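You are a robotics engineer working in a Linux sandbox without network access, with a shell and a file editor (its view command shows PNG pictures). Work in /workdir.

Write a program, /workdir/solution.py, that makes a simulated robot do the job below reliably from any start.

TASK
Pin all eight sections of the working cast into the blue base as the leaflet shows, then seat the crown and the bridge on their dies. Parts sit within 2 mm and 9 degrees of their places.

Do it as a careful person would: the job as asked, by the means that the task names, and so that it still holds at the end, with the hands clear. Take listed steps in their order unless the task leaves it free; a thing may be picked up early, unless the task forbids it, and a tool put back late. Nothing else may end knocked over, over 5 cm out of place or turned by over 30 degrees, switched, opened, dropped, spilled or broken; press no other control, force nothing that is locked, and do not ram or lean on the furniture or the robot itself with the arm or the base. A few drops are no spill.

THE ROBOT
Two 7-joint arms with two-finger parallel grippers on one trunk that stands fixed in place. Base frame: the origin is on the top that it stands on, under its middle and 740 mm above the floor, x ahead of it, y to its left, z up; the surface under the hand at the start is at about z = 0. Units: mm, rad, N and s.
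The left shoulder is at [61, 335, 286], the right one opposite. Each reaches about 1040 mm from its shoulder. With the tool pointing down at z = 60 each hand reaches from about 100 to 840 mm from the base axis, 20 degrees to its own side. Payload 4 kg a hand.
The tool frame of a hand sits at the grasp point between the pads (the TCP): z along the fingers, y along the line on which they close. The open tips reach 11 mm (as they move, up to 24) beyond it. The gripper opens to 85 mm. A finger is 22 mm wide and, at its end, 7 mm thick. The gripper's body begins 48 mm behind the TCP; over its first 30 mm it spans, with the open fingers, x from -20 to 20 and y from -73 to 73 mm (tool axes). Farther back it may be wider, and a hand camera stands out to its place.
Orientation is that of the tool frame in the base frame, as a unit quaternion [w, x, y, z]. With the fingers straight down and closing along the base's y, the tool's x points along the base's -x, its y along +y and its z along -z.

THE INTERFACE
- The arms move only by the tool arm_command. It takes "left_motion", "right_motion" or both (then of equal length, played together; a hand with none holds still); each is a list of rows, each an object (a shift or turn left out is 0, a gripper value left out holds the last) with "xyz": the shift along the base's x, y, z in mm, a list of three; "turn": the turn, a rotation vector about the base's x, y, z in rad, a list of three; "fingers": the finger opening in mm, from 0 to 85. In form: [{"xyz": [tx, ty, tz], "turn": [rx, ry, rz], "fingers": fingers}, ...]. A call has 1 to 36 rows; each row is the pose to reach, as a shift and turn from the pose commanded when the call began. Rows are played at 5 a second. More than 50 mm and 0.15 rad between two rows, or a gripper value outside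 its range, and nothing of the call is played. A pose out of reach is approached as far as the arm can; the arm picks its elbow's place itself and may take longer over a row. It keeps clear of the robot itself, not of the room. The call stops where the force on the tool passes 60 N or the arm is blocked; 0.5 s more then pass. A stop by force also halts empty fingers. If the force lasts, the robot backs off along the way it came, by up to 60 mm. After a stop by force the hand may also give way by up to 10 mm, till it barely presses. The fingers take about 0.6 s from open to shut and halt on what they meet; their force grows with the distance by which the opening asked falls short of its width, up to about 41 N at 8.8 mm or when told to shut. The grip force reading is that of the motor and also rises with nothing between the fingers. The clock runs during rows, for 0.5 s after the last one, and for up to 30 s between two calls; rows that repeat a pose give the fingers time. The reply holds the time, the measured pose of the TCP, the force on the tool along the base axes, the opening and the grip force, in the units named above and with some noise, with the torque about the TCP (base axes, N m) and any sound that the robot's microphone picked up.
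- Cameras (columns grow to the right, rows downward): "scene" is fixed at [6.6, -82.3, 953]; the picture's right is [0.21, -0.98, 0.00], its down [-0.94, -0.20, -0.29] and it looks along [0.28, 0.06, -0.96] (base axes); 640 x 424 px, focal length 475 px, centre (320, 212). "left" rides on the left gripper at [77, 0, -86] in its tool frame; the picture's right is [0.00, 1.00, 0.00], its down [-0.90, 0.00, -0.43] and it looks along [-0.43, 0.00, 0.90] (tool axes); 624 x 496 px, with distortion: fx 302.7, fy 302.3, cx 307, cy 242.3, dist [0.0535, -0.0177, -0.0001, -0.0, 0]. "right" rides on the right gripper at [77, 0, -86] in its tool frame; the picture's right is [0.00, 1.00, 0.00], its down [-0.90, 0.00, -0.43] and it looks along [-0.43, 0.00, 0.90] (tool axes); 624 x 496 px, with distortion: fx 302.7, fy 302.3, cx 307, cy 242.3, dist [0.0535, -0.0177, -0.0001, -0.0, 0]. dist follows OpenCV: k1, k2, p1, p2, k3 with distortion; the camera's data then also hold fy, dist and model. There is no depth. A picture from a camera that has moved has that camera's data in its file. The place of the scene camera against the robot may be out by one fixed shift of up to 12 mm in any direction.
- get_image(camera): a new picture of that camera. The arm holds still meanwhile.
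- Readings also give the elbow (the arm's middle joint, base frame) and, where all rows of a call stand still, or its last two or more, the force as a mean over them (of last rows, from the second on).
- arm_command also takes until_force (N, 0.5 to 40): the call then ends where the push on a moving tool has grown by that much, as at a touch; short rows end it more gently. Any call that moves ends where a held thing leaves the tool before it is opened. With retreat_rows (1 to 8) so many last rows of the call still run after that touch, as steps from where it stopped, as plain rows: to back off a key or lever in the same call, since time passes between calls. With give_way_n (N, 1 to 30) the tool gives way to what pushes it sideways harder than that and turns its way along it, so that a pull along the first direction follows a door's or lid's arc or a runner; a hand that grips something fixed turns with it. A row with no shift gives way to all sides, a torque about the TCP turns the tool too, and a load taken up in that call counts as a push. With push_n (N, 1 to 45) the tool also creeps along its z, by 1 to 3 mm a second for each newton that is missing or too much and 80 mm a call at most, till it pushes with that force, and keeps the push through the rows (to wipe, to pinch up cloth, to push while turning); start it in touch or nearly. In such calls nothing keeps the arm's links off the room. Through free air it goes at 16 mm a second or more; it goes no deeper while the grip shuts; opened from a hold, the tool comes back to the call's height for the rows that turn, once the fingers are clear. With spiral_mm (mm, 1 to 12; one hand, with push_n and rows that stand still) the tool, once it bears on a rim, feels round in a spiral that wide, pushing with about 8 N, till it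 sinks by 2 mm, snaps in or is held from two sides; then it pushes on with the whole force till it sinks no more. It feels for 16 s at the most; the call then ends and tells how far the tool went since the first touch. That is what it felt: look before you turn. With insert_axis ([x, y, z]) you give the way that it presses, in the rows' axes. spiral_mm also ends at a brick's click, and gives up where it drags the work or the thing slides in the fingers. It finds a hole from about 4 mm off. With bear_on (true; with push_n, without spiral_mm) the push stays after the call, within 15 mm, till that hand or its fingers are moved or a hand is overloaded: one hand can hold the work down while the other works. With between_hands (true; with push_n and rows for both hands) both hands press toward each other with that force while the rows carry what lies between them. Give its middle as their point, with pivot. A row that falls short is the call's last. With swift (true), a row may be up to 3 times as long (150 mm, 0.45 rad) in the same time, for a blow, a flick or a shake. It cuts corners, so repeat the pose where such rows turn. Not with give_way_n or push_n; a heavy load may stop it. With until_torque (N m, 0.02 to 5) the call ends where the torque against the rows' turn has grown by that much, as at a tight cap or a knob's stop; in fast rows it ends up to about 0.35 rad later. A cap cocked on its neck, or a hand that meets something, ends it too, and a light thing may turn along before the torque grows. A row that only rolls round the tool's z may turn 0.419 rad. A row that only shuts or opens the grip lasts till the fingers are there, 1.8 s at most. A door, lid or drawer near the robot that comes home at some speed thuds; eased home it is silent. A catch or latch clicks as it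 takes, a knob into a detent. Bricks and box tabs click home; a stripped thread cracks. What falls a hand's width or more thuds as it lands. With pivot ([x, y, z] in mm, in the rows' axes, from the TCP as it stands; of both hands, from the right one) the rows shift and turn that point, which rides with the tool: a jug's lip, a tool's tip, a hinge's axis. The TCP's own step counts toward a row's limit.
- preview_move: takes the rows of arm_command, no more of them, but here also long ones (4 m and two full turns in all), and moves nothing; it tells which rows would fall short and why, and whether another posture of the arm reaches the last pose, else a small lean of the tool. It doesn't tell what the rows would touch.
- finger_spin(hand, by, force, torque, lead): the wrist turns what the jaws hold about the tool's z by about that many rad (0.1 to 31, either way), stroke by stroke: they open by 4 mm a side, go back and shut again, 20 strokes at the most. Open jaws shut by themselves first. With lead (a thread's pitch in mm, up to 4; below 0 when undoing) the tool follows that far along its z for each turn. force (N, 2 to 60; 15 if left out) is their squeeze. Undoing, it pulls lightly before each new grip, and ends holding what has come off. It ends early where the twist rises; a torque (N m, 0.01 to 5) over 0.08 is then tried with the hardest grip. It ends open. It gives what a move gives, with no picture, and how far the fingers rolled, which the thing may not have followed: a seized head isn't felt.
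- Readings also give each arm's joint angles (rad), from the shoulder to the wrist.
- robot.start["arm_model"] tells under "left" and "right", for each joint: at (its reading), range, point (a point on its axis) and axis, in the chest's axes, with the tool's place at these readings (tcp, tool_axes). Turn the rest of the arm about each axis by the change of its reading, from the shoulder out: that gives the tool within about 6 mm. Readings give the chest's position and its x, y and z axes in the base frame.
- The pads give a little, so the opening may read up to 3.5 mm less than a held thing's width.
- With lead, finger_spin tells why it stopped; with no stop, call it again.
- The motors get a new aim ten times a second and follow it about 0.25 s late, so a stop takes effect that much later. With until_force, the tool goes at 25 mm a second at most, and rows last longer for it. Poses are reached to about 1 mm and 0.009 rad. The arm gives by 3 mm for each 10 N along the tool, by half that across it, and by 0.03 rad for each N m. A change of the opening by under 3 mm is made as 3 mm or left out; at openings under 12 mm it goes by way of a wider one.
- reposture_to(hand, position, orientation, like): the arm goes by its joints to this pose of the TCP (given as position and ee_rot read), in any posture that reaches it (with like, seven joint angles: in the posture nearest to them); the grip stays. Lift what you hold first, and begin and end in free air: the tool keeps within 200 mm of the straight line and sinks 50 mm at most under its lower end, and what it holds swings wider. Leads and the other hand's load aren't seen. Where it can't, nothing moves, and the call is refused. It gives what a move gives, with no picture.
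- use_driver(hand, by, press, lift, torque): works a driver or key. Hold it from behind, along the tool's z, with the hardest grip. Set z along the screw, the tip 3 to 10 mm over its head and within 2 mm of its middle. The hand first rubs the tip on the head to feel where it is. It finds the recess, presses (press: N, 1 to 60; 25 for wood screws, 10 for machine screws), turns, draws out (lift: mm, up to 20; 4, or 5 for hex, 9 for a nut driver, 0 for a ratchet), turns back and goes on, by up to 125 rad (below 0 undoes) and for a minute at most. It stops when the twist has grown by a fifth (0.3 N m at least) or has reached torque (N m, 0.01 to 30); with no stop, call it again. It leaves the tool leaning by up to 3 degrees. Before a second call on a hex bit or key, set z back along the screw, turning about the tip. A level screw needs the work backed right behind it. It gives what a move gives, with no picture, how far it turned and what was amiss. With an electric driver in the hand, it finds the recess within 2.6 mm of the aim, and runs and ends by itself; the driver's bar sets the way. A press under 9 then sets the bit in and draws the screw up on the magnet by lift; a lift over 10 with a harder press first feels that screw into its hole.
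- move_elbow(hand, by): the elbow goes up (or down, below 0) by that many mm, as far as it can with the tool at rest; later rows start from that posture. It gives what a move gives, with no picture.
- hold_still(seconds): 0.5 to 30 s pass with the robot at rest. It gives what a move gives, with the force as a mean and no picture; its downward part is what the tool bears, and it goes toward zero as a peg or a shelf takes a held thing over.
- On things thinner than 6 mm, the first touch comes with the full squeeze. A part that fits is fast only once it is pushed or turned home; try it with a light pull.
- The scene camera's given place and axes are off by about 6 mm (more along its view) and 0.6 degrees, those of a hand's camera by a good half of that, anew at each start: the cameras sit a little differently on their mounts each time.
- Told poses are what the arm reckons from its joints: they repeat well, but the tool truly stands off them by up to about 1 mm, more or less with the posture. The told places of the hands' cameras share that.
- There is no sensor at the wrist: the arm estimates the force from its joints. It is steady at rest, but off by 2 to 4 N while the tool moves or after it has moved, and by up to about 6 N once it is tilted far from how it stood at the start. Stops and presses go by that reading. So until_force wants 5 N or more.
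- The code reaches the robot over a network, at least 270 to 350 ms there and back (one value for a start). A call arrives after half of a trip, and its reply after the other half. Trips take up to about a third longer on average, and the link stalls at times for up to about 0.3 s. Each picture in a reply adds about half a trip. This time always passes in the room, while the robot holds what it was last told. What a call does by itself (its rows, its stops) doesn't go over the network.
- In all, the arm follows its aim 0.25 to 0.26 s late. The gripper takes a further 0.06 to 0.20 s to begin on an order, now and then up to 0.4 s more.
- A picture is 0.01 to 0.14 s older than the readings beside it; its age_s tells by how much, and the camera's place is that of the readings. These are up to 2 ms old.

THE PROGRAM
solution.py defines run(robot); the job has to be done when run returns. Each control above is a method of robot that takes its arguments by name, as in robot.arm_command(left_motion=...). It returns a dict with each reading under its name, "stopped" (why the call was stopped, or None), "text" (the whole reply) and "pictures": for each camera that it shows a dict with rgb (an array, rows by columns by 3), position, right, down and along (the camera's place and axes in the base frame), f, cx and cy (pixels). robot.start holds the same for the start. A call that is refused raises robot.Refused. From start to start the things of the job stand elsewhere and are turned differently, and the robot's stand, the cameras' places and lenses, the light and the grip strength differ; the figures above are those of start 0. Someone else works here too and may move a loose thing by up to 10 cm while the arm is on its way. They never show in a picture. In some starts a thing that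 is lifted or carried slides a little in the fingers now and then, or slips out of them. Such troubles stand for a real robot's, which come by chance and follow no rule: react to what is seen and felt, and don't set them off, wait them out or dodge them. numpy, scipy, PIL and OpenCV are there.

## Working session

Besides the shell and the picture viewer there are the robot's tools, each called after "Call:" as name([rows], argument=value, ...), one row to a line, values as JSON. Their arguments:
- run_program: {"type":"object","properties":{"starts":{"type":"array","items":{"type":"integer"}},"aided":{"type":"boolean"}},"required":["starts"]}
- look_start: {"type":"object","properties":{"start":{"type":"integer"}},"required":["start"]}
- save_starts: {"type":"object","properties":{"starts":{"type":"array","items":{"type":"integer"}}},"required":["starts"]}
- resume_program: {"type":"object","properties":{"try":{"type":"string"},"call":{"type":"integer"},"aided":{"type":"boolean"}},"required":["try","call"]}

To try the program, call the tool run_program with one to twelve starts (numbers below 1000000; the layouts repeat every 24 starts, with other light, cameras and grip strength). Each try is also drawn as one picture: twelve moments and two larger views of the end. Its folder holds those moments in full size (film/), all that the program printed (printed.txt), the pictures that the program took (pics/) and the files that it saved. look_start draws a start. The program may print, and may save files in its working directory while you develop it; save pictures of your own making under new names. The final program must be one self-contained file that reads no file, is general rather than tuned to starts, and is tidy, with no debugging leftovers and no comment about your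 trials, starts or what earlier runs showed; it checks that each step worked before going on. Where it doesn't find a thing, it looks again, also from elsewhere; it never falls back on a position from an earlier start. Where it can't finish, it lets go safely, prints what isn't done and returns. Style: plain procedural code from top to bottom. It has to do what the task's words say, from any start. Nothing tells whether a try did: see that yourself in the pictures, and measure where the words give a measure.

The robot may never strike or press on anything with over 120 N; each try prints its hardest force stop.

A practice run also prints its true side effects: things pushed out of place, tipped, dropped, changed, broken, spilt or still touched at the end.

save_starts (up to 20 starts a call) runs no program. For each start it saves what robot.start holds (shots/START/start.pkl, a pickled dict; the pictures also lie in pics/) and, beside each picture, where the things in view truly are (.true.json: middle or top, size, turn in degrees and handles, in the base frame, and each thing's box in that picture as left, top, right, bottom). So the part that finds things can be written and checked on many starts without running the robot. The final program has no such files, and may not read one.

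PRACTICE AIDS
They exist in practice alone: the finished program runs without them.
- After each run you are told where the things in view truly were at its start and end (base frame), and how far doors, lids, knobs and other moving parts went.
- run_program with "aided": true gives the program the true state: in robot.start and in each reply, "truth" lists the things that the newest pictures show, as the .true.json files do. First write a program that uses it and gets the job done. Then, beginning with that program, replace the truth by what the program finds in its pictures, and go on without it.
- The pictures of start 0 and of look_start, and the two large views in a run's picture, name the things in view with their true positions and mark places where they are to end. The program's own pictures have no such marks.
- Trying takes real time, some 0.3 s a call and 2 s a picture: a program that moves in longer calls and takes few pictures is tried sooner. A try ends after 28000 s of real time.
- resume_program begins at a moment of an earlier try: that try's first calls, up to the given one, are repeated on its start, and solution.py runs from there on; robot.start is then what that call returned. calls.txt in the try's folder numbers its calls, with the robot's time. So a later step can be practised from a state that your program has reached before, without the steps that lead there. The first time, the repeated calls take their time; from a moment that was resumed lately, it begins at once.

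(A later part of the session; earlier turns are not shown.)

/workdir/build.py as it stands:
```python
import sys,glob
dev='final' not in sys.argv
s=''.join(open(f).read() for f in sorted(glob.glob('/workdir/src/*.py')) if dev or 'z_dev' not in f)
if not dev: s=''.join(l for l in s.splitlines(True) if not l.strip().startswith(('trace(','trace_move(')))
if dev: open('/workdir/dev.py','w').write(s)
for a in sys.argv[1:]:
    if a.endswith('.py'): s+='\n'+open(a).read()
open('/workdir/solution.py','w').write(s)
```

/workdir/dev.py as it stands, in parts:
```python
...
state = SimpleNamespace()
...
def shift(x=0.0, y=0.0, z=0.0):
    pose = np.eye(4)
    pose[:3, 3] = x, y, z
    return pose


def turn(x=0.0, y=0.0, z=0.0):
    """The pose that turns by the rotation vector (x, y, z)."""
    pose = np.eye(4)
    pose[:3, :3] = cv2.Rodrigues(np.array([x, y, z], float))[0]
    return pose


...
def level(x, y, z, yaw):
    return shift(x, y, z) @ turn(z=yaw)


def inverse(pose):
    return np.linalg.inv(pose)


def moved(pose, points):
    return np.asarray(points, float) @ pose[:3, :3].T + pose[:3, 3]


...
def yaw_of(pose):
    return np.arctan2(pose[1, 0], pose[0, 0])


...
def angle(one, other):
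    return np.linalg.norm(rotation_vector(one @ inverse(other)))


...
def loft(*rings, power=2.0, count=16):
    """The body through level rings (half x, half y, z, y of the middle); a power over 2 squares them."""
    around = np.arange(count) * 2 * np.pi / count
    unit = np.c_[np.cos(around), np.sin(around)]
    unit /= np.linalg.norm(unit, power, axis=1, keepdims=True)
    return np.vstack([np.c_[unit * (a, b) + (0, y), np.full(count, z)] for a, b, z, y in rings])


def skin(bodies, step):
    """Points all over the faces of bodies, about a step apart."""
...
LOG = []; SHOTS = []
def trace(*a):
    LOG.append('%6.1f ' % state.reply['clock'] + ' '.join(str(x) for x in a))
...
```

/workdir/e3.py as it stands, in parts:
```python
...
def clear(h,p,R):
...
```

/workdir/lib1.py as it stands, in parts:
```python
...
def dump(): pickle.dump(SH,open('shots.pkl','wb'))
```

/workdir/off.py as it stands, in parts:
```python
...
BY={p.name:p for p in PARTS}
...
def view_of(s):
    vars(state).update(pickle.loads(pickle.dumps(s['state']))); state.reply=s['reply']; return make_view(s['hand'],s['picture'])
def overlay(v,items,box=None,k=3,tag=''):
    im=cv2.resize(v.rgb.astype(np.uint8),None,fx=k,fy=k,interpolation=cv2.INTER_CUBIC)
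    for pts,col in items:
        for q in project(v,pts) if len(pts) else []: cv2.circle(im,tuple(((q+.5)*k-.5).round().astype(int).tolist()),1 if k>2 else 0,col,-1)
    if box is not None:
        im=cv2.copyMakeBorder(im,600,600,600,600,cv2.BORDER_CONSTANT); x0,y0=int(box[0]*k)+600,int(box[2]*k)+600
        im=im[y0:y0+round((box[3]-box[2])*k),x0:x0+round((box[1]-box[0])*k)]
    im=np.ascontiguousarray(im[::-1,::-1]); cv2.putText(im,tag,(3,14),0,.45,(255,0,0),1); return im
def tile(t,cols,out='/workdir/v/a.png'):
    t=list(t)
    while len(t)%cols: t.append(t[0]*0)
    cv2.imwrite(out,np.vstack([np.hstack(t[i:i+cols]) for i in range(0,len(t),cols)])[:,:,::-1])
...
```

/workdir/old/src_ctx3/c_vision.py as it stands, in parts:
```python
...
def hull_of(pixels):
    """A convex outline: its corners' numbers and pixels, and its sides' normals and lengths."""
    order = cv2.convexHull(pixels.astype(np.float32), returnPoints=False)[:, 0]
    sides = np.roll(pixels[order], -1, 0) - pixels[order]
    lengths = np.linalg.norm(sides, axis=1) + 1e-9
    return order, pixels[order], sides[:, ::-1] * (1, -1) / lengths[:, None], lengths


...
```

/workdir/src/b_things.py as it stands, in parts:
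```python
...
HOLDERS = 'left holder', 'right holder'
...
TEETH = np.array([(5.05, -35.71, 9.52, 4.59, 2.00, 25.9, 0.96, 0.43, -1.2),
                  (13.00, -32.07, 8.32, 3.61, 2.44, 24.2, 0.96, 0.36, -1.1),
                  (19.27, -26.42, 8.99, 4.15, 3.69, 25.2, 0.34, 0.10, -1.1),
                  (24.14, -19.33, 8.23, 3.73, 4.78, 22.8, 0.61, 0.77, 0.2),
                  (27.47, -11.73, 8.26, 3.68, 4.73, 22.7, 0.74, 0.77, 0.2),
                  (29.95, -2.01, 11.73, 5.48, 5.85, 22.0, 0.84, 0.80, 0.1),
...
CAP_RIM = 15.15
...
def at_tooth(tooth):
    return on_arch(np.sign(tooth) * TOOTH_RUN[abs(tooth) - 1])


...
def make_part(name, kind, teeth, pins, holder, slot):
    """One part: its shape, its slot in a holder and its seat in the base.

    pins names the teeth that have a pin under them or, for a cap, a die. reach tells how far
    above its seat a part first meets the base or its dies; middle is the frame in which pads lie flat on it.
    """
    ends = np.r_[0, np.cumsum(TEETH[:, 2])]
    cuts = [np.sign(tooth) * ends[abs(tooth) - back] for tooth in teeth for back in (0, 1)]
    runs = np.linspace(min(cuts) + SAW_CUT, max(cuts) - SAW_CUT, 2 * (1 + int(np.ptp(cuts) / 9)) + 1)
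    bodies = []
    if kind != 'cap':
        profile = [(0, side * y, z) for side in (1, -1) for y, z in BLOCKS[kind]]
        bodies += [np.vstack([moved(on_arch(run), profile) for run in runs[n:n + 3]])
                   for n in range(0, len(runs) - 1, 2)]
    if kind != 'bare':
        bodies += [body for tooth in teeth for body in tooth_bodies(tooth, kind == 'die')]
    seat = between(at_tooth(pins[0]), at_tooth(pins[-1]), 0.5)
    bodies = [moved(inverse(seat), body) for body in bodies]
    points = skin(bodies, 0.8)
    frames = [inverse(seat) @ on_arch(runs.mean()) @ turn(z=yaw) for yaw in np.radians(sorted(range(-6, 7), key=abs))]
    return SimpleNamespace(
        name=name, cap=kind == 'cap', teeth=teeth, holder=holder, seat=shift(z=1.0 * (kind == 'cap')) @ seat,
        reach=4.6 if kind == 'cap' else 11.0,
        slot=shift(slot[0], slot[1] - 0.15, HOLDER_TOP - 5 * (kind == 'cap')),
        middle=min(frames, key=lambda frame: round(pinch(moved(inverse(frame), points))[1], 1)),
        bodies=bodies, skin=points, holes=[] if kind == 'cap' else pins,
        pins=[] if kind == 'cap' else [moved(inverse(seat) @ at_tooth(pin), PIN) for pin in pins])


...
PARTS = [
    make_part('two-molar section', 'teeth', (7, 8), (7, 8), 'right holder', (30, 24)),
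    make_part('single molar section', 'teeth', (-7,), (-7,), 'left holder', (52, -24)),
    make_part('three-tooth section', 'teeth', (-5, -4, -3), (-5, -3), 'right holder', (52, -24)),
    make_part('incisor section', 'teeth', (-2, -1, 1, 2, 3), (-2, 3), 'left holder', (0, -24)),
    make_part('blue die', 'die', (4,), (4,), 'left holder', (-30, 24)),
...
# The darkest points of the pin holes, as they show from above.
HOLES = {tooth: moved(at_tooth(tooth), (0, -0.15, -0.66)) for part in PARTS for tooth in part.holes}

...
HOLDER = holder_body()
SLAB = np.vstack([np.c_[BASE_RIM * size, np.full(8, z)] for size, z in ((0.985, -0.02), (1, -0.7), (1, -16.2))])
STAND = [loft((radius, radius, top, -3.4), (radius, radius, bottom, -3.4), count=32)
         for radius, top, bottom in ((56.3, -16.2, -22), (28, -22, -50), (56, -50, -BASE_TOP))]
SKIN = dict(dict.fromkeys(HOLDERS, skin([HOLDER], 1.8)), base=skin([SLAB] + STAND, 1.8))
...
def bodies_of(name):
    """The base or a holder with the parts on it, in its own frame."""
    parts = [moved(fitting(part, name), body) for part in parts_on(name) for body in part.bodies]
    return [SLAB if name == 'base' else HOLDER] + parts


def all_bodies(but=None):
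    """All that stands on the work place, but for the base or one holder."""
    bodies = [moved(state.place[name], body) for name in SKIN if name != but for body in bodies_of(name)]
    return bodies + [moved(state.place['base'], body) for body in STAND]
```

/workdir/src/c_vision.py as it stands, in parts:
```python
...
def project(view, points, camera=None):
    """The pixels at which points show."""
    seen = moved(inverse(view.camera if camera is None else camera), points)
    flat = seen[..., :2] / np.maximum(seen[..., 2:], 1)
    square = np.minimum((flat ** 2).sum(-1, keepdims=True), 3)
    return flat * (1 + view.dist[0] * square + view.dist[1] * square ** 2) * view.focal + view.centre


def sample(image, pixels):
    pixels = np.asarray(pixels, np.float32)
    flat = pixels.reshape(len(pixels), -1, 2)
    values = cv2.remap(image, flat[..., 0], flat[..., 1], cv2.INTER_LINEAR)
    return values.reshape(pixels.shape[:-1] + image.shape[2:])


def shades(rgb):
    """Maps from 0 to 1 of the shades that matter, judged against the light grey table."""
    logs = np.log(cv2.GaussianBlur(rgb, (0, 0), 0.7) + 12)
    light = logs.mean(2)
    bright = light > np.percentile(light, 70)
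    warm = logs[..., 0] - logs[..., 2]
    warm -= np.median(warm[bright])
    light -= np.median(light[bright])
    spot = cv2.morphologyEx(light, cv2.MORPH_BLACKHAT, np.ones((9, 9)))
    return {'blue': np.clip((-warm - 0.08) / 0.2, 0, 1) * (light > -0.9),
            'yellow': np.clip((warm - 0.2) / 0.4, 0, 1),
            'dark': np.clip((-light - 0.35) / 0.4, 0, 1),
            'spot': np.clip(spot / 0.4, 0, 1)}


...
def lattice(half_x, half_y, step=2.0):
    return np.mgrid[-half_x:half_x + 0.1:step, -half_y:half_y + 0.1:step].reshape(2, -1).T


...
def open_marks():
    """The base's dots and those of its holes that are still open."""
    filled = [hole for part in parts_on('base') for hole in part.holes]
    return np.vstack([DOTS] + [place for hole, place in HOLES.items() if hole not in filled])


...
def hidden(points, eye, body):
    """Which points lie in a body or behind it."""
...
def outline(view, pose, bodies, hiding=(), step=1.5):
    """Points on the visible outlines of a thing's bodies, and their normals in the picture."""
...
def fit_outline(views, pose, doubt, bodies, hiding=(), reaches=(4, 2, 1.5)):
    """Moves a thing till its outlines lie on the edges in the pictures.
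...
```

View /workdir/v/a.png

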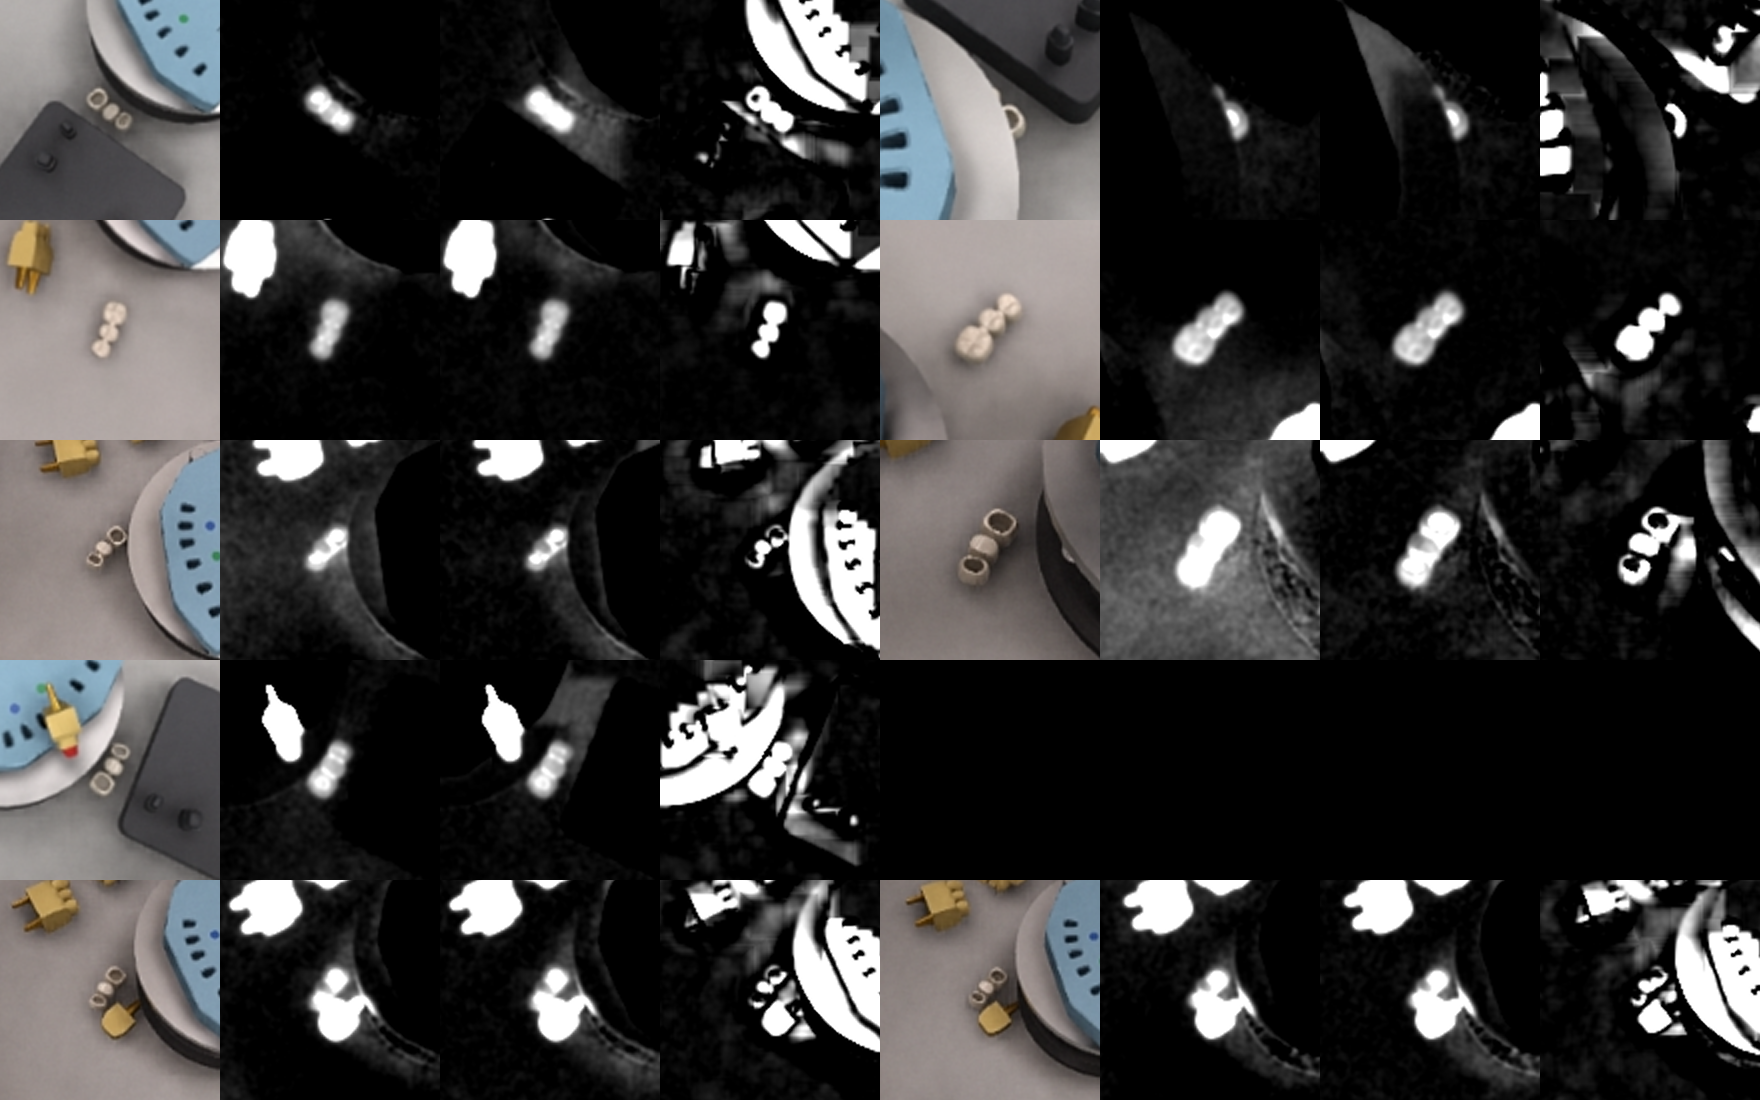

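```bash
cd /workdir && python - <<'E'
import re
p='src/c_vision.py'; s=open(p).read()
s=s.replace("""    spot = cv2.morphologyEx(light, cv2.MORPH_BLACKHAT, np.ones((9, 9)))
""","""    spot = cv2.morphologyEx(light, cv2.MORPH_BLACKHAT, np.ones((9, 9)))
    tint = cv2.morphologyEx(cv2.GaussianBlur(np.maximum(warm, 0), (0, 0), 1), cv2.MORPH_TOPHAT, np.ones((41, 41)))
""")
s=s.replace("""            'dark': np.clip(""","""            'ivory': np.clip(tint / 0.1, 0, 1) * (warm < 0.35),
            'dark': np.clip(""")
open(p,'w').write(s)
p='src/b_things.py'; s=open(p).read()
s=s.replace("""        name=name, cap=kind == 'cap', teeth=teeth,""","""        name=name, kind=kind, teeth=teeth,""")
s+='''

def supports():
    """The bodies on which a loose part can lie, lowest first."""
    return ([moved(state.place[name], HOLDER) for name in HOLDERS]
            + [moved(state.place['base'], body) for body in (STAND[0], SLAB)])


def ground(points):
    """The height of the table, or of what stands on it, under each point."""
    heights = np.zeros(len(points))
    for body in supports():
        sides = ConvexHull(body[:, :2]).equations
        heights[(points[:, :2] @ sides[:, :2].T + sides[:, 2]).max(1) < 0] = body[:, 2].max()
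    return heights
'''
open(p,'w').write(s)
E
grep -n "\.cap" src/*.py; cat > src/c_z_loose.py <<'E'


# ---------------------------------------------------------------- finding a part that lies loose

def colour_at(view, part, points):
    """Which points show a loose part's colour, and which of them can't be judged from this view."""
    taken = (view.free < 1).astype(np.uint8)
    for name in SKIN:
        for body in bodies_of(name)[1:]:
            cv2.fillConvexPoly(taken, cv2.convexHull(project(view, moved(state.place[name], body)).astype(np.int32)), 1)
    pixels = project(view, points)
    unknown = sample(1 - cv2.dilate(taken, np.ones((7, 7))), pixels) < 1
    for body in supports():
        unknown |= hidden(points, view.camera[:3, 3], body)
    return (sample(view.shade['ivory' if part.name == 'bridge' else 'yellow'], pixels) > 0.5) & ~unknown, unknown


def stray_spots(views, part, middle):
    """Places round a middle where a part's colour shows though no part should be, likeliest first."""
    flat = middle[:2] + lattice(260, 260, 3)
    points = np.c_[flat, ground(flat) + 5]
    seen, unknown = np.sum([colour_at(view, part, points) for view in views], 0)
    x, y, _ = moved(inverse(state.place['leaflet']), points).T
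    share = seen / (len(views) - unknown + 0.5) * ((y < 0) | (np.abs(x) > 260))
    share = share.reshape(int(np.sqrt(len(flat))), -1)
    score = (cv2.GaussianBlur(share, (0, 0), 1.5) - 0.7 * cv2.GaussianBlur(share, (0, 0), 10)).ravel()
    spots = []
    while len(spots) < 3 and score.max() > 0.08:
        spots.append(points[score.argmax()])
        trace('spot', spots[-1], round(score.max(), 2))
        score[np.linalg.norm(points - spots[-1], axis=1) < 30] = 0
    return spots


def extents(view, part, spot):
    """Planes that wall in a loose part as one view shows it: normals, offsets from a spot, and which surely touch."""
    flat = lattice(40, 40, 0.5)
    seen, unknown = (mask.reshape(161, 161).astype(np.uint8) for mask in colour_at(view, part, spot + np.c_[flat, 0 * flat[:, 0]]))
    labels = cv2.connectedComponents(cv2.morphologyEx(seen, cv2.MORPH_CLOSE, np.ones((5, 5))))[1].ravel()
    votes = np.bincount(labels, np.exp(-(flat ** 2).sum(1) / 150) * (labels > 0))
    blob = labels == votes.argmax()
    if votes.max() < 20:
        return np.zeros((0, 3)), np.zeros(0), np.zeros(0, bool)
    around = np.arange(24) * np.pi / 12
    ways, ray = np.c_[np.cos(around), np.sin(around)], spot - view.camera[:3, 3]
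    reach = flat[blob] @ ways.T
    cut = cv2.dilate(unknown, np.ones((7, 7))).ravel()[blob] > 0
    return np.c_[ways, -ways @ ray[:2] / ray[2]], reach.max(0) - 0.3, ~cut[reach.argmax(0)]


def rough_poses(views, part, spot):
    """Poses, each turned differently, in which a part fills the walls that the views give for it."""
    normals, offsets, sure = (np.concatenate(lists) for lists in zip(*[extents(view, part, spot) for view in views]))
    if sure.sum() < 12:
        return []
    corners = np.vstack(part.bodies[:-1 if 'die' in part.name and 'red' not in part.name else None] + part.pins)
    corners = corners[ConvexHull(corners).vertices] - part.skin.mean(0)
    turns = Rotation.random(20000, random_state=0).as_matrix()
    gaps = offsets - np.array([(normals @ one @ corners.T).max(1) for one in turns])
    shifts = gaps[:, sure] @ np.linalg.pinv(np.vstack([normals[sure], 0.3 * np.eye(3)]))[:, :-3].T
    misses = gaps - shifts @ normals.T
    costs = np.log1p(np.where(sure, misses, np.maximum(misses, 0)) ** 2).mean(1)
    poses = []
    while len(poses) < 12:
        best = costs.argmin()
        pose = shift(*spot + shifts[best])
        pose[:3, :3] = turns[best]
        poses.append(pose @ shift(*-part.skin.mean(0)))
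        costs[(turns * turns[best]).sum((1, 2)) > 1 + 2 * np.cos(0.45)] = np.inf
    return poses


def loose_poses(views, part, spot):
    """The poses that a loose part near a spot may have, with how well each fits, best first."""
    found, middle = [], shift(*part.skin.mean(0))
    bodies, hiding = [moved(inverse(middle), body) for body in part.bodies + part.pins], all_bodies()
    for rough in rough_poses(views, part, spot):
        pose, share = fit_outline(views, rough @ middle, (2, 2, 2, 0.15, 0.15, 0.15), bodies, hiding, (5, 3, 2, 1.5))
        points = moved(pose, np.vstack(bodies))
        found.append((share, pose @ inverse(middle), (points[:, 2] - ground(points)).min()))
    return sorted(found, key=lambda item: -item[0])
E
python build.py; cat > t20.py <<'E'
from off import *
import sys
F=pickle.load(open('falls.pkl','rb'))
def one(k):
    f=F[k]; p=BY[f['name']]; t=f['truth']; t0=time.time()
    V=[view_of(s) for s in f['near']]; state.where[p.name]=None; LOG.clear()
    c=np.array(t['centre']); sp=stray_spots(V,p,c+(30,20,0)); sp=[q for q in sp if np.linalg.norm((q-c)[:2])<18]
    s=f"{k} {f['name'][:8]} {c} tilt {t['tilt']} yaw {t['yaw']:.0f} |"
    if not sp: return s+' NO SPOT',[],[]
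    R=loose_poses(V,p,sp[0]); pts=np.vstack(p.bodies+p.pins); mid=(pts.min(0)+pts.max(0))/2; shown=[]
    for sc,q,low in R:
        if any(angle(q,o)<0.2 for o in shown) or len(shown)>2: continue
        shown.append(q); s+=f" {sc:.2f} t{np.degrees(np.arccos(q[2,2])):.0f} y{np.degrees(yaw_of(q)):.0f} l{low:.1f}"+(f" e{(moved(q,mid)-c).round(1)}" if len(shown)==1 else '')+' |'
    T=[]
    for v in V[::2] if R else []:
        u=project(v,c); T.append(overlay(v,[(moved(R[0][1],outline(v,R[0][1],p.bodies+p.pins,all_bodies(),2.5)[0]),(255,0,0))],(u[0]-45,u[0]+45,u[1]-45,u[1]+45),2,str(k)))
    return s+f' {time.time()-t0:.0f}s',T,R
if __name__=='__main__':
    import multiprocessing as mp
    R=mp.Pool(2).map(one,[int(a) for a in sys.argv[1:]] or range(len(F)),1)
    print('\n'.join(r[0] for r in R)); tile([t for r in R for t in r[1]],10); pickle.dump([r[2] for r in R],open('falls_fit.pkl','wb'))
E
OMP_NUM_THREADS=1 python t20.py
```

```text
0 toothles [ 186. -249.    7.] tilt 90 yaw -71 | 0.80 t90 y-72 l-0.5 e[ 0.7 -0.3 -0.2] | 0.68 t91 y108 l-2.0 | 0.55 t93 y107 l1.3 | 4s
1 green di [207.  -9.   6.] tilt 90 yaw 83 | 0.73 t90 y-94 l-1.0 e[ 0.3  0.6 -0.7] | 0.73 t89 y98 l-0.1 | 0.67 t90 y83 l-2.4 | 4s
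2 bridge [ 250. -164.    4.] tilt 176 yaw -177 | 0.67 t46 y20 l-50.3 e[ 1.5  3.4 -0.5] | 0.56 t164 y-154 l-53.2 | 0.51 t41 y11 l-48.2 | 4s
3 incisor  [93. 43. 11.] tilt 104 yaw 119 | 0.60 t103 y118 l-1.2 e[-0.1  0.5 -0.8] | 0.29 t124 y-61 l-4.6 | 0.28 t105 y-61 l0.7 | 6s
4 red die [ 245. -134.   70.] tilt 115 yaw 145 | 0.69 t116 y145 l-0.3 e[0.1 0.6 0.2] | 0.56 t120 y-40 l0.0 | 0.51 t114 y-18 l-1.6 | 4s
5 crown [ 342. -109.    4.] tilt 180 yaw -55 | 0.76 t94 y29 l-3.5 e[-0.5  0.2 -1.5] | 0.74 t95 y-142 l-3.6 | 0.71 t96 y38 l-3.5 | 4s
6 two-mola [ 258. -255.   26.] tilt 101 yaw 180 | 0.70 t100 y180 l-0.5 e[ 0.4  0.1 -0.2] | 0.67 t98 y-0 l-0.4 | 0.54 t114 y179 l-0.1 | 6s
7 single m [215.  35.   8.] tilt 101 yaw 98 | 0.68 t100 y98 l-0.7 e[-0.7  0.3 -0.6] | 0.68 t99 y-82 l-1.0 | 0.54 t100 y-71 l-1.9 | 4s
8 blue die [ 105. -201.    4.] tilt 90 yaw -88 | 0.61 t85 y-69 l-0.7 e[0.7 1.  0.9] | 0.54 t102 y-95 l-3.7 | 0.52 t100 y99 l-3.0 | 3s
9 crown [ 239. -113.   22.] tilt 0 yaw -103 | 0.60 t95 y21 l-3.0 e[-0.1 -0.5 -1.3] | 0.59 t92 y177 l-2.9 | 0.57 t86 y-1 l-3.3 | 4s
10 blue die [ 249. -208.   69.] tilt 90 yaw -44 | 0.70 t89 y-43 l-0.0 e[ 0.1 -0.6  0.5] | 0.52 t78 y137 l2.2 | 0.48 t99 y137 l2.0 | 4s
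11 green di [ 219. -146.    5.] tilt 90 yaw -44 | 0.81 t88 y130 l-48.5 e[-0.4 -0.2  0.3] | 0.70 t91 y138 l-43.7 | 0.67 t87 y-40 l-34.0 | 4s
12 incisor  [ 92. -75.  10.] tilt 109 yaw -160 | 0.68 t109 y-160 l-1.1 e[0.1 0.3 0.2] | 0.36 t125 y19 l-6.5 | 0.28 t67 y18 l-4.5 | 5s
13 blue die [285. 396.  22.] tilt 90 yaw 44 | 0.63 t91 y-129 l-2.2 e[-0.4  0.2 -0.7] | 0.59 t92 y-161 l-1.5 | 0.59 t88 y36 l-0.5 | 4s
14 toothles [179.  51.  25.] tilt 90 yaw -164 | 0.84 t87 y-163 l-0.3 e[-0.7 -0.3  0.2] | 0.61 t88 y15 l-0.5 | 0.56 t96 y16 l0.1 | 4s
15 crown [286. 307.  22.] tilt 0 yaw -100 | 0.60 t101 y176 l-2.8 e[ 0.5 -0.3 -0.8] | 0.59 t103 y-5 l-3.1 | 0.51 t46 y89 l-1.5 | 4s
16 three-to [238. 109.  12.] tilt 90 yaw 43 | 0.64 t91 y39 l-0.3 e[-0.3 -0.3 -0. ] | 0.41 t92 y-143 l-5.2 | 0.35 t70 y90 l-2.0 | 4s
17 two-mola [204.  19.  35.] tilt 0 yaw -76 | 0.68 t1 y104 l-0.1 e[-0.1  0.2 -0.6] | 0.67 t1 y-75 l-0.1 | 0.33 t167 y-75 l5.5 | 4s
18 bridge [289. 118.   4.] tilt 0 yaw 119 | 0.47 t57 y121 l-3.0 e[1.  0.2 0.2] | 0.46 t10 y118 l-0.8 | 0.44 t68 y-57 l-2.9 | 5s
19 incisor  [251. 365.  26.] tilt 0 yaw -76 | 0.59 t2 y-77 l-11.7 e[-0.5  0.4 -0.7] | 0.34 t174 y-69 l-14.3 | 0.32 t163 y107 l-11.2 | 5s
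20 crown [ 187. -150.    4.] tilt 0 yaw 152 | 0.59 t94 y-119 l-3.1 e[ 1.4  0.  -1.2] | 0.56 t100 y75 l-2.7 | 0.53 t78 y77 l-2.7 | 4s
21 incisor  [ 137. -202.   11.] tilt 104 yaw 12 | 0.60 t104 y12 l-0.6 e[ 0.7  0.6 -0.1] | 0.26 t104 y-168 l0.9 | 0.24 t114 y10 l-2.5 | 5s
22 bridge [ 208. -257.    4.] tilt 176 yaw 114 | 0.49 t75 y-101 l-0.4 e[ 2.9 -3.6  9.2] | 0.41 t128 y92 l1.4 | 0.39 t127 y-74 l1.9 | 4s
23 blue die [ 190. -173.    4.] tilt 90 yaw -180 | 0.33 t92 y-158 l2.3 e[-3.5 11.9  3.1] | 0.32 t95 y25 l2.4 | 0.24 t89 y15 l1.7 | 4s
24 toothles [ 225. -261.    4.] tilt 90 yaw -177 | NO SPOT
25 two-mola [ 334. -238.    7.] tilt 90 yaw 114 | 0.57 t90 y113 l-0.6 e[ 0.3  0.6 -0.1] | 0.56 t90 y-66 l-0.1 | 0.38 t91 y-67 l-2.3 | 4s
26 red die [ 259. -212.   69.] tilt 90 yaw -176 | NO SPOT
```

```bash
cd /workdir && python - <<'E'
p='src/c_vision.py'; s=open(p).read()
s=s.replace("""'yellow': np.clip((warm - 0.2) / 0.4, 0, 1),""","""'yellow': np.clip((warm - 0.2) / 0.4, 0, 1) * (logs[..., 0] - logs[..., 1] < 0.75),""")
open(p,'w').write(s)
p='src/b_things.py'; s=open(p).read()
s=s.replace("""        bodies=bodies, skin=points, holes=[] if kind == 'cap' else pins,
""","""        bodies=bodies, skin=points, centre=shift(*points.mean(0)), on_teeth=pins,
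""")
s=s.replace("for part in PARTS for tooth in part.holes}","for part in PARTS for tooth in part.on_teeth}")
open(p,'w').write(s)
p='src/c_vision.py'; s=open(p).read()
s=s.replace("for hole in part.holes]","for hole in part.on_teeth]")
open(p,'w').write(s)
p='src/c_z_loose.py'; s=open(p).read()
s=s[:s.index('def rough_poses')]+'''def hull_of(part, bodies):
    """The outermost corners of a part's bodies and pins, taken from its centre."""
    corners = moved(inverse(part.centre), np.vstack(bodies + part.pins))
    return corners[ConvexHull(corners).vertices]


def rests(part):
    """The ways in which a part can lie on the table, as poses of its centre, lowest first."""
    faces = ConvexHull(hull_of(part, part.bodies)).equations
    poses = []
    for face in faces[np.argsort(-faces[:, 3])]:
        down, height = face[:3], -face[3]
        steady = (faces @ np.r_[height * down, 1]).max() < 0.05
        if steady and all(pose[2, :3] @ down > -0.99 for pose in poses):
            poses.append(shift(z=height))
            poses[-1][:3, :3] = Rotation.align_vectors([(0, 0, -1)], [down])[0].as_matrix()
    return poses


def rough_poses(walls, part, spot, resting):
    """Poses of a part's centre, each turned differently, in which it fills the walls; resting flat or not."""
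    normals, offsets, sure = walls
    if resting:
        poses = np.array([turn(z=yaw) @ pose for pose in rests(part) for yaw in np.radians(range(0, 360, 5))])
    else:
        poses = np.array([turn(*vector) for vector in Rotation.random(20000, random_state=0).as_rotvec()])
    corners = hull_of(part, part.bodies[:-1] if part.kind == 'die' else part.bodies)
    gaps = offsets - np.array([(normals @ pose[:3, :3] @ corners.T).max(1) for pose in poses])
    places = spot + gaps[:, sure] @ np.linalg.pinv(np.vstack([normals[sure], 0.3 * np.eye(3)]))[:, :-3].T
    if resting:
        levels = poses[:, 2, 3:] + [0, *[body[:, 2].max() for body in supports()]]
        places[:, 2] = levels[np.arange(len(poses)), np.abs(levels - places[:, 2:]).argmin(1)]
    poses[:, :3, 3] = places
    misses = gaps - (places - spot) @ normals.T
    costs = np.log1p(np.where(sure, misses, np.maximum(misses, 0)) ** 2).mean(1)
    found = []
    while len(found) < 10:
        found.append(poses[costs.argmin()])
        costs[(poses[:, :3, :3] * found[-1][:3, :3]).sum((1, 2)) > 1 + 2 * np.cos(0.15 if resting else 0.45)] = np.inf
    return found


def hollow(views, part, pose):
    """How much darker it is inside the openings of an upturned cap than on their rims."""
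    rings = [np.vstack([moved(inverse(part.seat) @ at_tooth(tooth), loft((*size * TEETH[abs(tooth) - 1, 3:5], CAP_RIM + 1, 0), power=3.7))
                        for tooth in part.on_teeth]) for size in (0.78, 0.55)]
    rim, inside = ([np.log(sample(view.rgb, project(view, moved(pose, ring))) + 12) for view in views] for ring in rings)
    return np.mean(rim) - np.mean(inside)


def loose_poses(views, part, spot):
    """The poses that a loose part near a spot may have, with how well each fits, best first."""
    walls = [np.concatenate(lists) for lists in zip(*[extents(view, part, spot) for view in views])]
    found, hiding = [], all_bodies()
    for resting in (True, False) if walls[2].sum() >= 12 else ():
        doubt = (2, 2, 0.3, 0.012, 0.012, 0.1) if resting else (2, 2, 2, 0.15, 0.15, 0.15)
        for rough in rough_poses(walls, part, spot, resting):
            frame = shift(*rough[:3, 3])
            own = inverse(frame) @ rough @ inverse(part.centre)
            frame, share = fit_outline(views, frame, doubt, [moved(own, body) for body in part.bodies + part.pins],
                                       hiding, (4, 2.5, 1.5))
            h = 0
            if part.kind == 'cap' and own[2, 2] < -0.8:
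                h = hollow(views, part, frame @ own)
                share += np.clip(h - 0.15, -0.15, 0.15)
            found.append((share - 0.15 * (not resting), frame @ own, 'R%.2f' % h if resting else 'F'))
    return sorted(found, key=lambda item: -item[0])
'''
open(p,'w').write(s)
E
python build.py; sed -i 's/l{low:.1f}/{low}/; s/sp=stray_spots(V,p,c+(30,20,0)); sp=.*/sp=[np.r_[c[:2]+(2,-3),ground(c[None])[0]*(c[2]>15)+5]]/' t20.py; OMP_NUM_THREADS=1 python t20.py; python - <<'E'
from off import *
for p in PARTS: print(p.name,[(round(r[2,3],1),round(np.degrees(np.arccos(r[2,2]))),round(np.degrees(np.arctan2(r[2,1],r[2,0])))) for r in rests(p)].__repr__().replace('np.float64','').replace(' ','')[:330])
E
```

```text
0 toothles [ 186. -249.    7.] tilt 90 yaw -71 | 0.78 t90 y-71 R0.00 e[ 0.7 -0.2  0.1] | 0.57 t90 y107 R0.00 | 0.50 t108 y-62 R0.00 | 4s
1 green di [207.  -9.   6.] tilt 90 yaw 83 | 0.75 t90 y82 R0.00 e[ 0.2  0.2 -0.4] | 0.67 t90 y84 R0.00 | 0.53 t90 y-96 R0.00 | 5s
2 bridge [ 250. -164.    4.] tilt 176 yaw -177 | 0.49 t168 y-168 F e[ 0.1  1.4 -2.2] | 0.48 t0 y14 R0.00 | 0.48 t0 y-163 R0.00 | 4s
3 incisor  [93. 43. 11.] tilt 104 yaw 119 | 0.52 t104 y119 R0.00 e[-0.   0.8  0.1] | 0.27 t114 y-62 R0.00 | 0.26 t100 y-63 R0.00 | 6s
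4 red die [ 245. -134.   70.] tilt 115 yaw 145 | 0.65 t111 y145 R0.00 e[-0.   0.3  0.3] | 0.43 t110 y-37 R0.00 | 0.41 t120 y-39 F | 5s
5 crown [ 342. -109.    4.] tilt 180 yaw -55 | 0.59 t95 y-142 F e[-0.3  0.3 -1.6] | 0.58 t96 y38 F | 0.55 t84 y-145 F | 4s
6 two-mola [ 258. -255.   26.] tilt 101 yaw 180 | 0.72 t98 y180 R0.00 e[ 0.4  0.2 -0.4] | 0.71 t98 y-0 R0.00 | 0.32 t98 y-0 R0.00 | 4s
7 single m [215.  35.   8.] tilt 101 yaw 98 | 0.65 t98 y-82 R0.00 e[-0.6  0.2 -0.6] | 0.64 t99 y98 R0.00 | 0.38 t100 y-71 F | 5s
8 blue die [ 105. -201.    4.] tilt 90 yaw -88 | 0.73 t90 y-88 R0.00 e[ 0.5  0.7 -0.2] | 0.67 t90 y-87 R0.00 | 0.46 t90 y91 R0.00 | 2s
9 crown [ 239. -113.   22.] tilt 0 yaw -103 | 0.51 t96 y54 F e[-0.1 -0.4 -1.2] | 0.50 t92 y-10 F | 0.47 t0 y80 R0.00 | 3s
10 blue die [ 249. -208.   69.] tilt 90 yaw -44 | 0.70 t90 y-44 R0.00 e[ 0.1 -0.6  0.5] | 0.48 t90 y136 R0.00 | 0.36 t78 y137 F | 5s
11 green di [ 219. -146.    5.] tilt 90 yaw -44 | 0.73 t90 y-43 R0.00 e[-0.2 -0.4  0.4] | 0.70 t90 y-43 R0.00 | 0.65 t88 y131 F | 3s
12 incisor  [ 92. -75.  10.] tilt 109 yaw -160 | 0.54 t114 y-160 R0.00 e[0.1 0.7 1.1] | 0.40 t100 y-160 R0.00 | 0.24 t104 y21 R0.00 | 5s
13 blue die [285. 396.  22.] tilt 90 yaw 44 | 0.62 t90 y47 R0.00 e[-0.3  0.4 -0.3] | 0.57 t90 y45 R0.00 | 0.44 t88 y47 F | 4s
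14 toothles [179.  51.  25.] tilt 90 yaw -164 | 0.81 t90 y-163 R0.00 e[-0.6 -0.3  0.4] | 0.54 t108 y-164 R0.00 | 0.51 t90 y15 R0.00 | 3s
15 crown [286. 307.  22.] tilt 0 yaw -100 | 0.50 t103 y-6 F e[ 0.4 -0.4 -0.7] | 0.45 t0 y70 R0.00 | 0.40 t0 y-110 R0.00 | 3s
16 three-to [238. 109.  12.] tilt 90 yaw 43 | 0.62 t90 y44 R0.00 e[-0.3 -0.3 -0.2] | 0.31 t90 y-144 R0.00 | 0.25 t92 y-143 F | 4s
17 two-mola [204.  19.  35.] tilt 0 yaw -76 | 0.69 t0 y104 R0.00 e[ 0.1  0.2 -0.6] | 0.68 t0 y-75 R0.00 | 0.34 t180 y105 R0.00 | 3s
18 bridge [289. 118.   4.] tilt 0 yaw 119 | 0.46 t0 y118 R0.00 e[ 0.4 -0.2 -0.2] | 0.35 t81 y121 R0.00 | 0.34 t100 y121 R0.00 | 3s
19 incisor  [251. 365.  26.] tilt 0 yaw -76 | 0.42 t2 y-77 F e[-0.5  0.4 -0.7] | 0.15 t176 y105 R0.00 | 0.15 t162 y112 F | 4s
20 crown [ 187. -150.    4.] tilt 0 yaw 152 | 0.58 t0 y-29 R0.00 e[ 0.9  0.1 -0.7] | 0.50 t180 y147 R-0.13 | 0.48 t180 y-33 R-0.12 | 3s
21 incisor  [ 137. -202.   11.] tilt 104 yaw 12 | 0.47 t104 y12 R0.00 e[0.7 0.6 0.1] | 0.26 t114 y-168 R0.00 | 0.23 t100 y-167 R0.00 | 4s
22 bridge [ 208. -257.    4.] tilt 176 yaw 114 | 0.31 t99 y78 R0.00 e[ 2.9 -2.6  9.4] | 0.28 t79 y76 R0.00 | 0.27 t79 y88 R0.00 | 2s
23 blue die [ 190. -173.    4.] tilt 90 yaw -180 | 0.28 t90 y-11 R0.00 e[-1.6 10.  -0.2] | 0.27 t90 y-7 R0.00 | 0.25 t90 y3 R0.00 | 3s
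24 toothles [ 225. -261.    4.] tilt 90 yaw -177 | 0.73 t90 y-176 R0.00 e[ 0.6 -0.1 -0.2] | 0.65 t58 y71 F | 0.59 t62 y-109 F | 2s
25 two-mola [ 334. -238.    7.] tilt 90 yaw 114 | 0.49 t98 y-68 R0.00 e[1.  0.5 1. ] | 0.43 t98 y112 R0.00 | 0.24 t90 y114 F | 4s
26 red die [ 259. -212.   69.] tilt 90 yaw -176 | 0.68 t90 y-177 R0.00 e[1.  0.8 0.2] | 0.46 t90 y4 R0.00 | 0.36 t89 y3 F | 3s
two-molar section [((7.0),98,-90),((7.0),98,90),((11.2),180,180),((11.4),90,-2),((11.4),90,-180),((21.8),0,0)]
single molar section [((5.5),90,0),((5.5),90,-179),((7.1),98,-90),((7.1),98,90),((11.5),180,180),((21.5),0,0)]
three-tooth section [((7.1),104,92),((7.8),103,-91),((12.2),89,-163),((12.2),90,-15),((13.3),172,-12),((21.8),0,0)]
incisor section [((9.8),104,101),((9.9),104,89),((10.8),100,-86),((10.8),114,-86),((14.7),164,-85),((14.9),40,92),((15.0),176,-97)]
blue die [((3.7),90,-175),((3.8),90,-5),((6.8),112,92),((7.0),90,92),((7.4),113,-90),((7.7),90,-90),((12.4),180,180),((19.4),0,0)]
toothless section [((3.7),90,-4),((3.8),90,-176),((7.0),90,88),((7.4),108,88),((7.7),90,-90),((7.8),180,180),((8.0),108,-90),((8.3),137,88),((8.8),137,-90),((18.1),0,0)]
green die [((5.5),90,-5),((5.5),90,-176),((7.0),109,89),((7.2),90,89),((7.4),111,-90),((7.7),90,-90),((12.4),180,180),((19.4),0,0)]
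red die [((5.5),90,-4),((5.5),90,-175),((7.0),109,89),((7.2),90,89),((7.4),111,-90),((7.7),90,-90),((12.4),180,180),((19.4),0,0)]
bridge [((3.7),0,0),((3.9),179,-179),((5.3),100,87),((5.4),81,86),((5.5),121,88),((5.7),80,-86),((5.7),95,-86),((5.8),122,-88),((13.4),96,-169),((13.5),79,-11),((13.5),99,-11),((13.7),98,170),((13.9),79,6),((13.9),100,6)]
crown [((3.3),180,180),((3.6),0,0),((5.3),72,1),((5.3),72,179),((5.4),96,1),((5.4),96,179),((5.5),115,1),((5.6),115,179),((5.6),124,89),((5.7),100,89),((5.8),78,88),((5.8),97,-89),((5.8),121,-89),((5.8),78,-88),((5.9),119,21),((5.9),124,69),((5.9),119,159),((5.9),124,111),((6.0),100,68),((6.1),100,112),((6.1),122,-69),((6.1),122,-111)
```

```bash
cd /workdir && cat > t21.py <<'E'
from off import *
F=pickle.load(open('falls.pkl','rb')); T=[]
for k in 5,9,15,20,18:
    f=F[k]; p=BY[f['name']]; t=f['truth']; V=[view_of(s) for s in f['near']]; state.where[p.name]=None
    print(k,t)
    r=[q for q in rests(p) if abs(np.degrees(np.arccos(q[2,2]))-t['tilt'])<8][0]; q=r@inverse(p.centre)
    q=level(*t['centre'][:2],ground(np.array([t['centre']]))[0],np.radians(t['yaw'])-yaw_of(q))@q
    fr=shift(*t['centre']); own=inverse(fr)@q
    fr,sh=fit_outline(V,fr,(2,2,.01,1e-4,1e-4,1e-3),[moved(own,b) for b in p.bodies],all_bodies(),(4,2.5,1.5)); q=fr@own; print(round(sh,2),round(hollow(V,p,q),2))
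    for v in V:
        u=project(v,t['centre']); h=20 if k!=18 else 30
        T.append(cv2.resize(overlay(v,[(moved(q,outline(v,q,p.bodies,all_bodies(),1.5)[0]),(255,0,0))],(u[0]-h,u[0]+h,u[1]-h,u[1]+h),7 if k!=18 else 5,str(k)),(280,280)))
tile(T,6)
E
python t21.py
```

```text
5 {'name': 'metal crown', 'centre': [342.0, -109.0, 4.0], 'size': [11.0, 11.0, 8.0], 'yaw': -55.0, 'tilt': 180, 'foot_top_z': [0.0, 8.0]}
0.68 0.54
9 {'name': 'metal crown', 'centre': [239.0, -113.0, 22.0], 'size': [11.0, 11.0, 8.0], 'yaw': -103.0, 'tilt': 0, 'foot_top_z': [18.0, 26.0]}
0.35 -0.25
15 {'name': 'metal crown', 'centre': [286.0, 307.0, 22.0], 'size': [11.0, 11.0, 8.0], 'yaw': -100.0, 'tilt': 0, 'foot_top_z': [18.0, 26.0]}
0.43 -0.13
20 {'name': 'metal crown', 'centre': [187.0, -150.0, 4.0], 'size': [11.0, 11.0, 8.0], 'yaw': 152.0, 'tilt': 0, 'foot_top_z': [0.0, 8.0]}
0.61 0.01
18 {'name': 'zirconia bridge', 'centre': [289.0, 118.0, 4.0], 'size': [28.0, 13.0, 9.0], 'yaw': 119.0, 'tilt': 0, 'foot_top_z': [0.0, 9.0]}
0.45 -0.06
```

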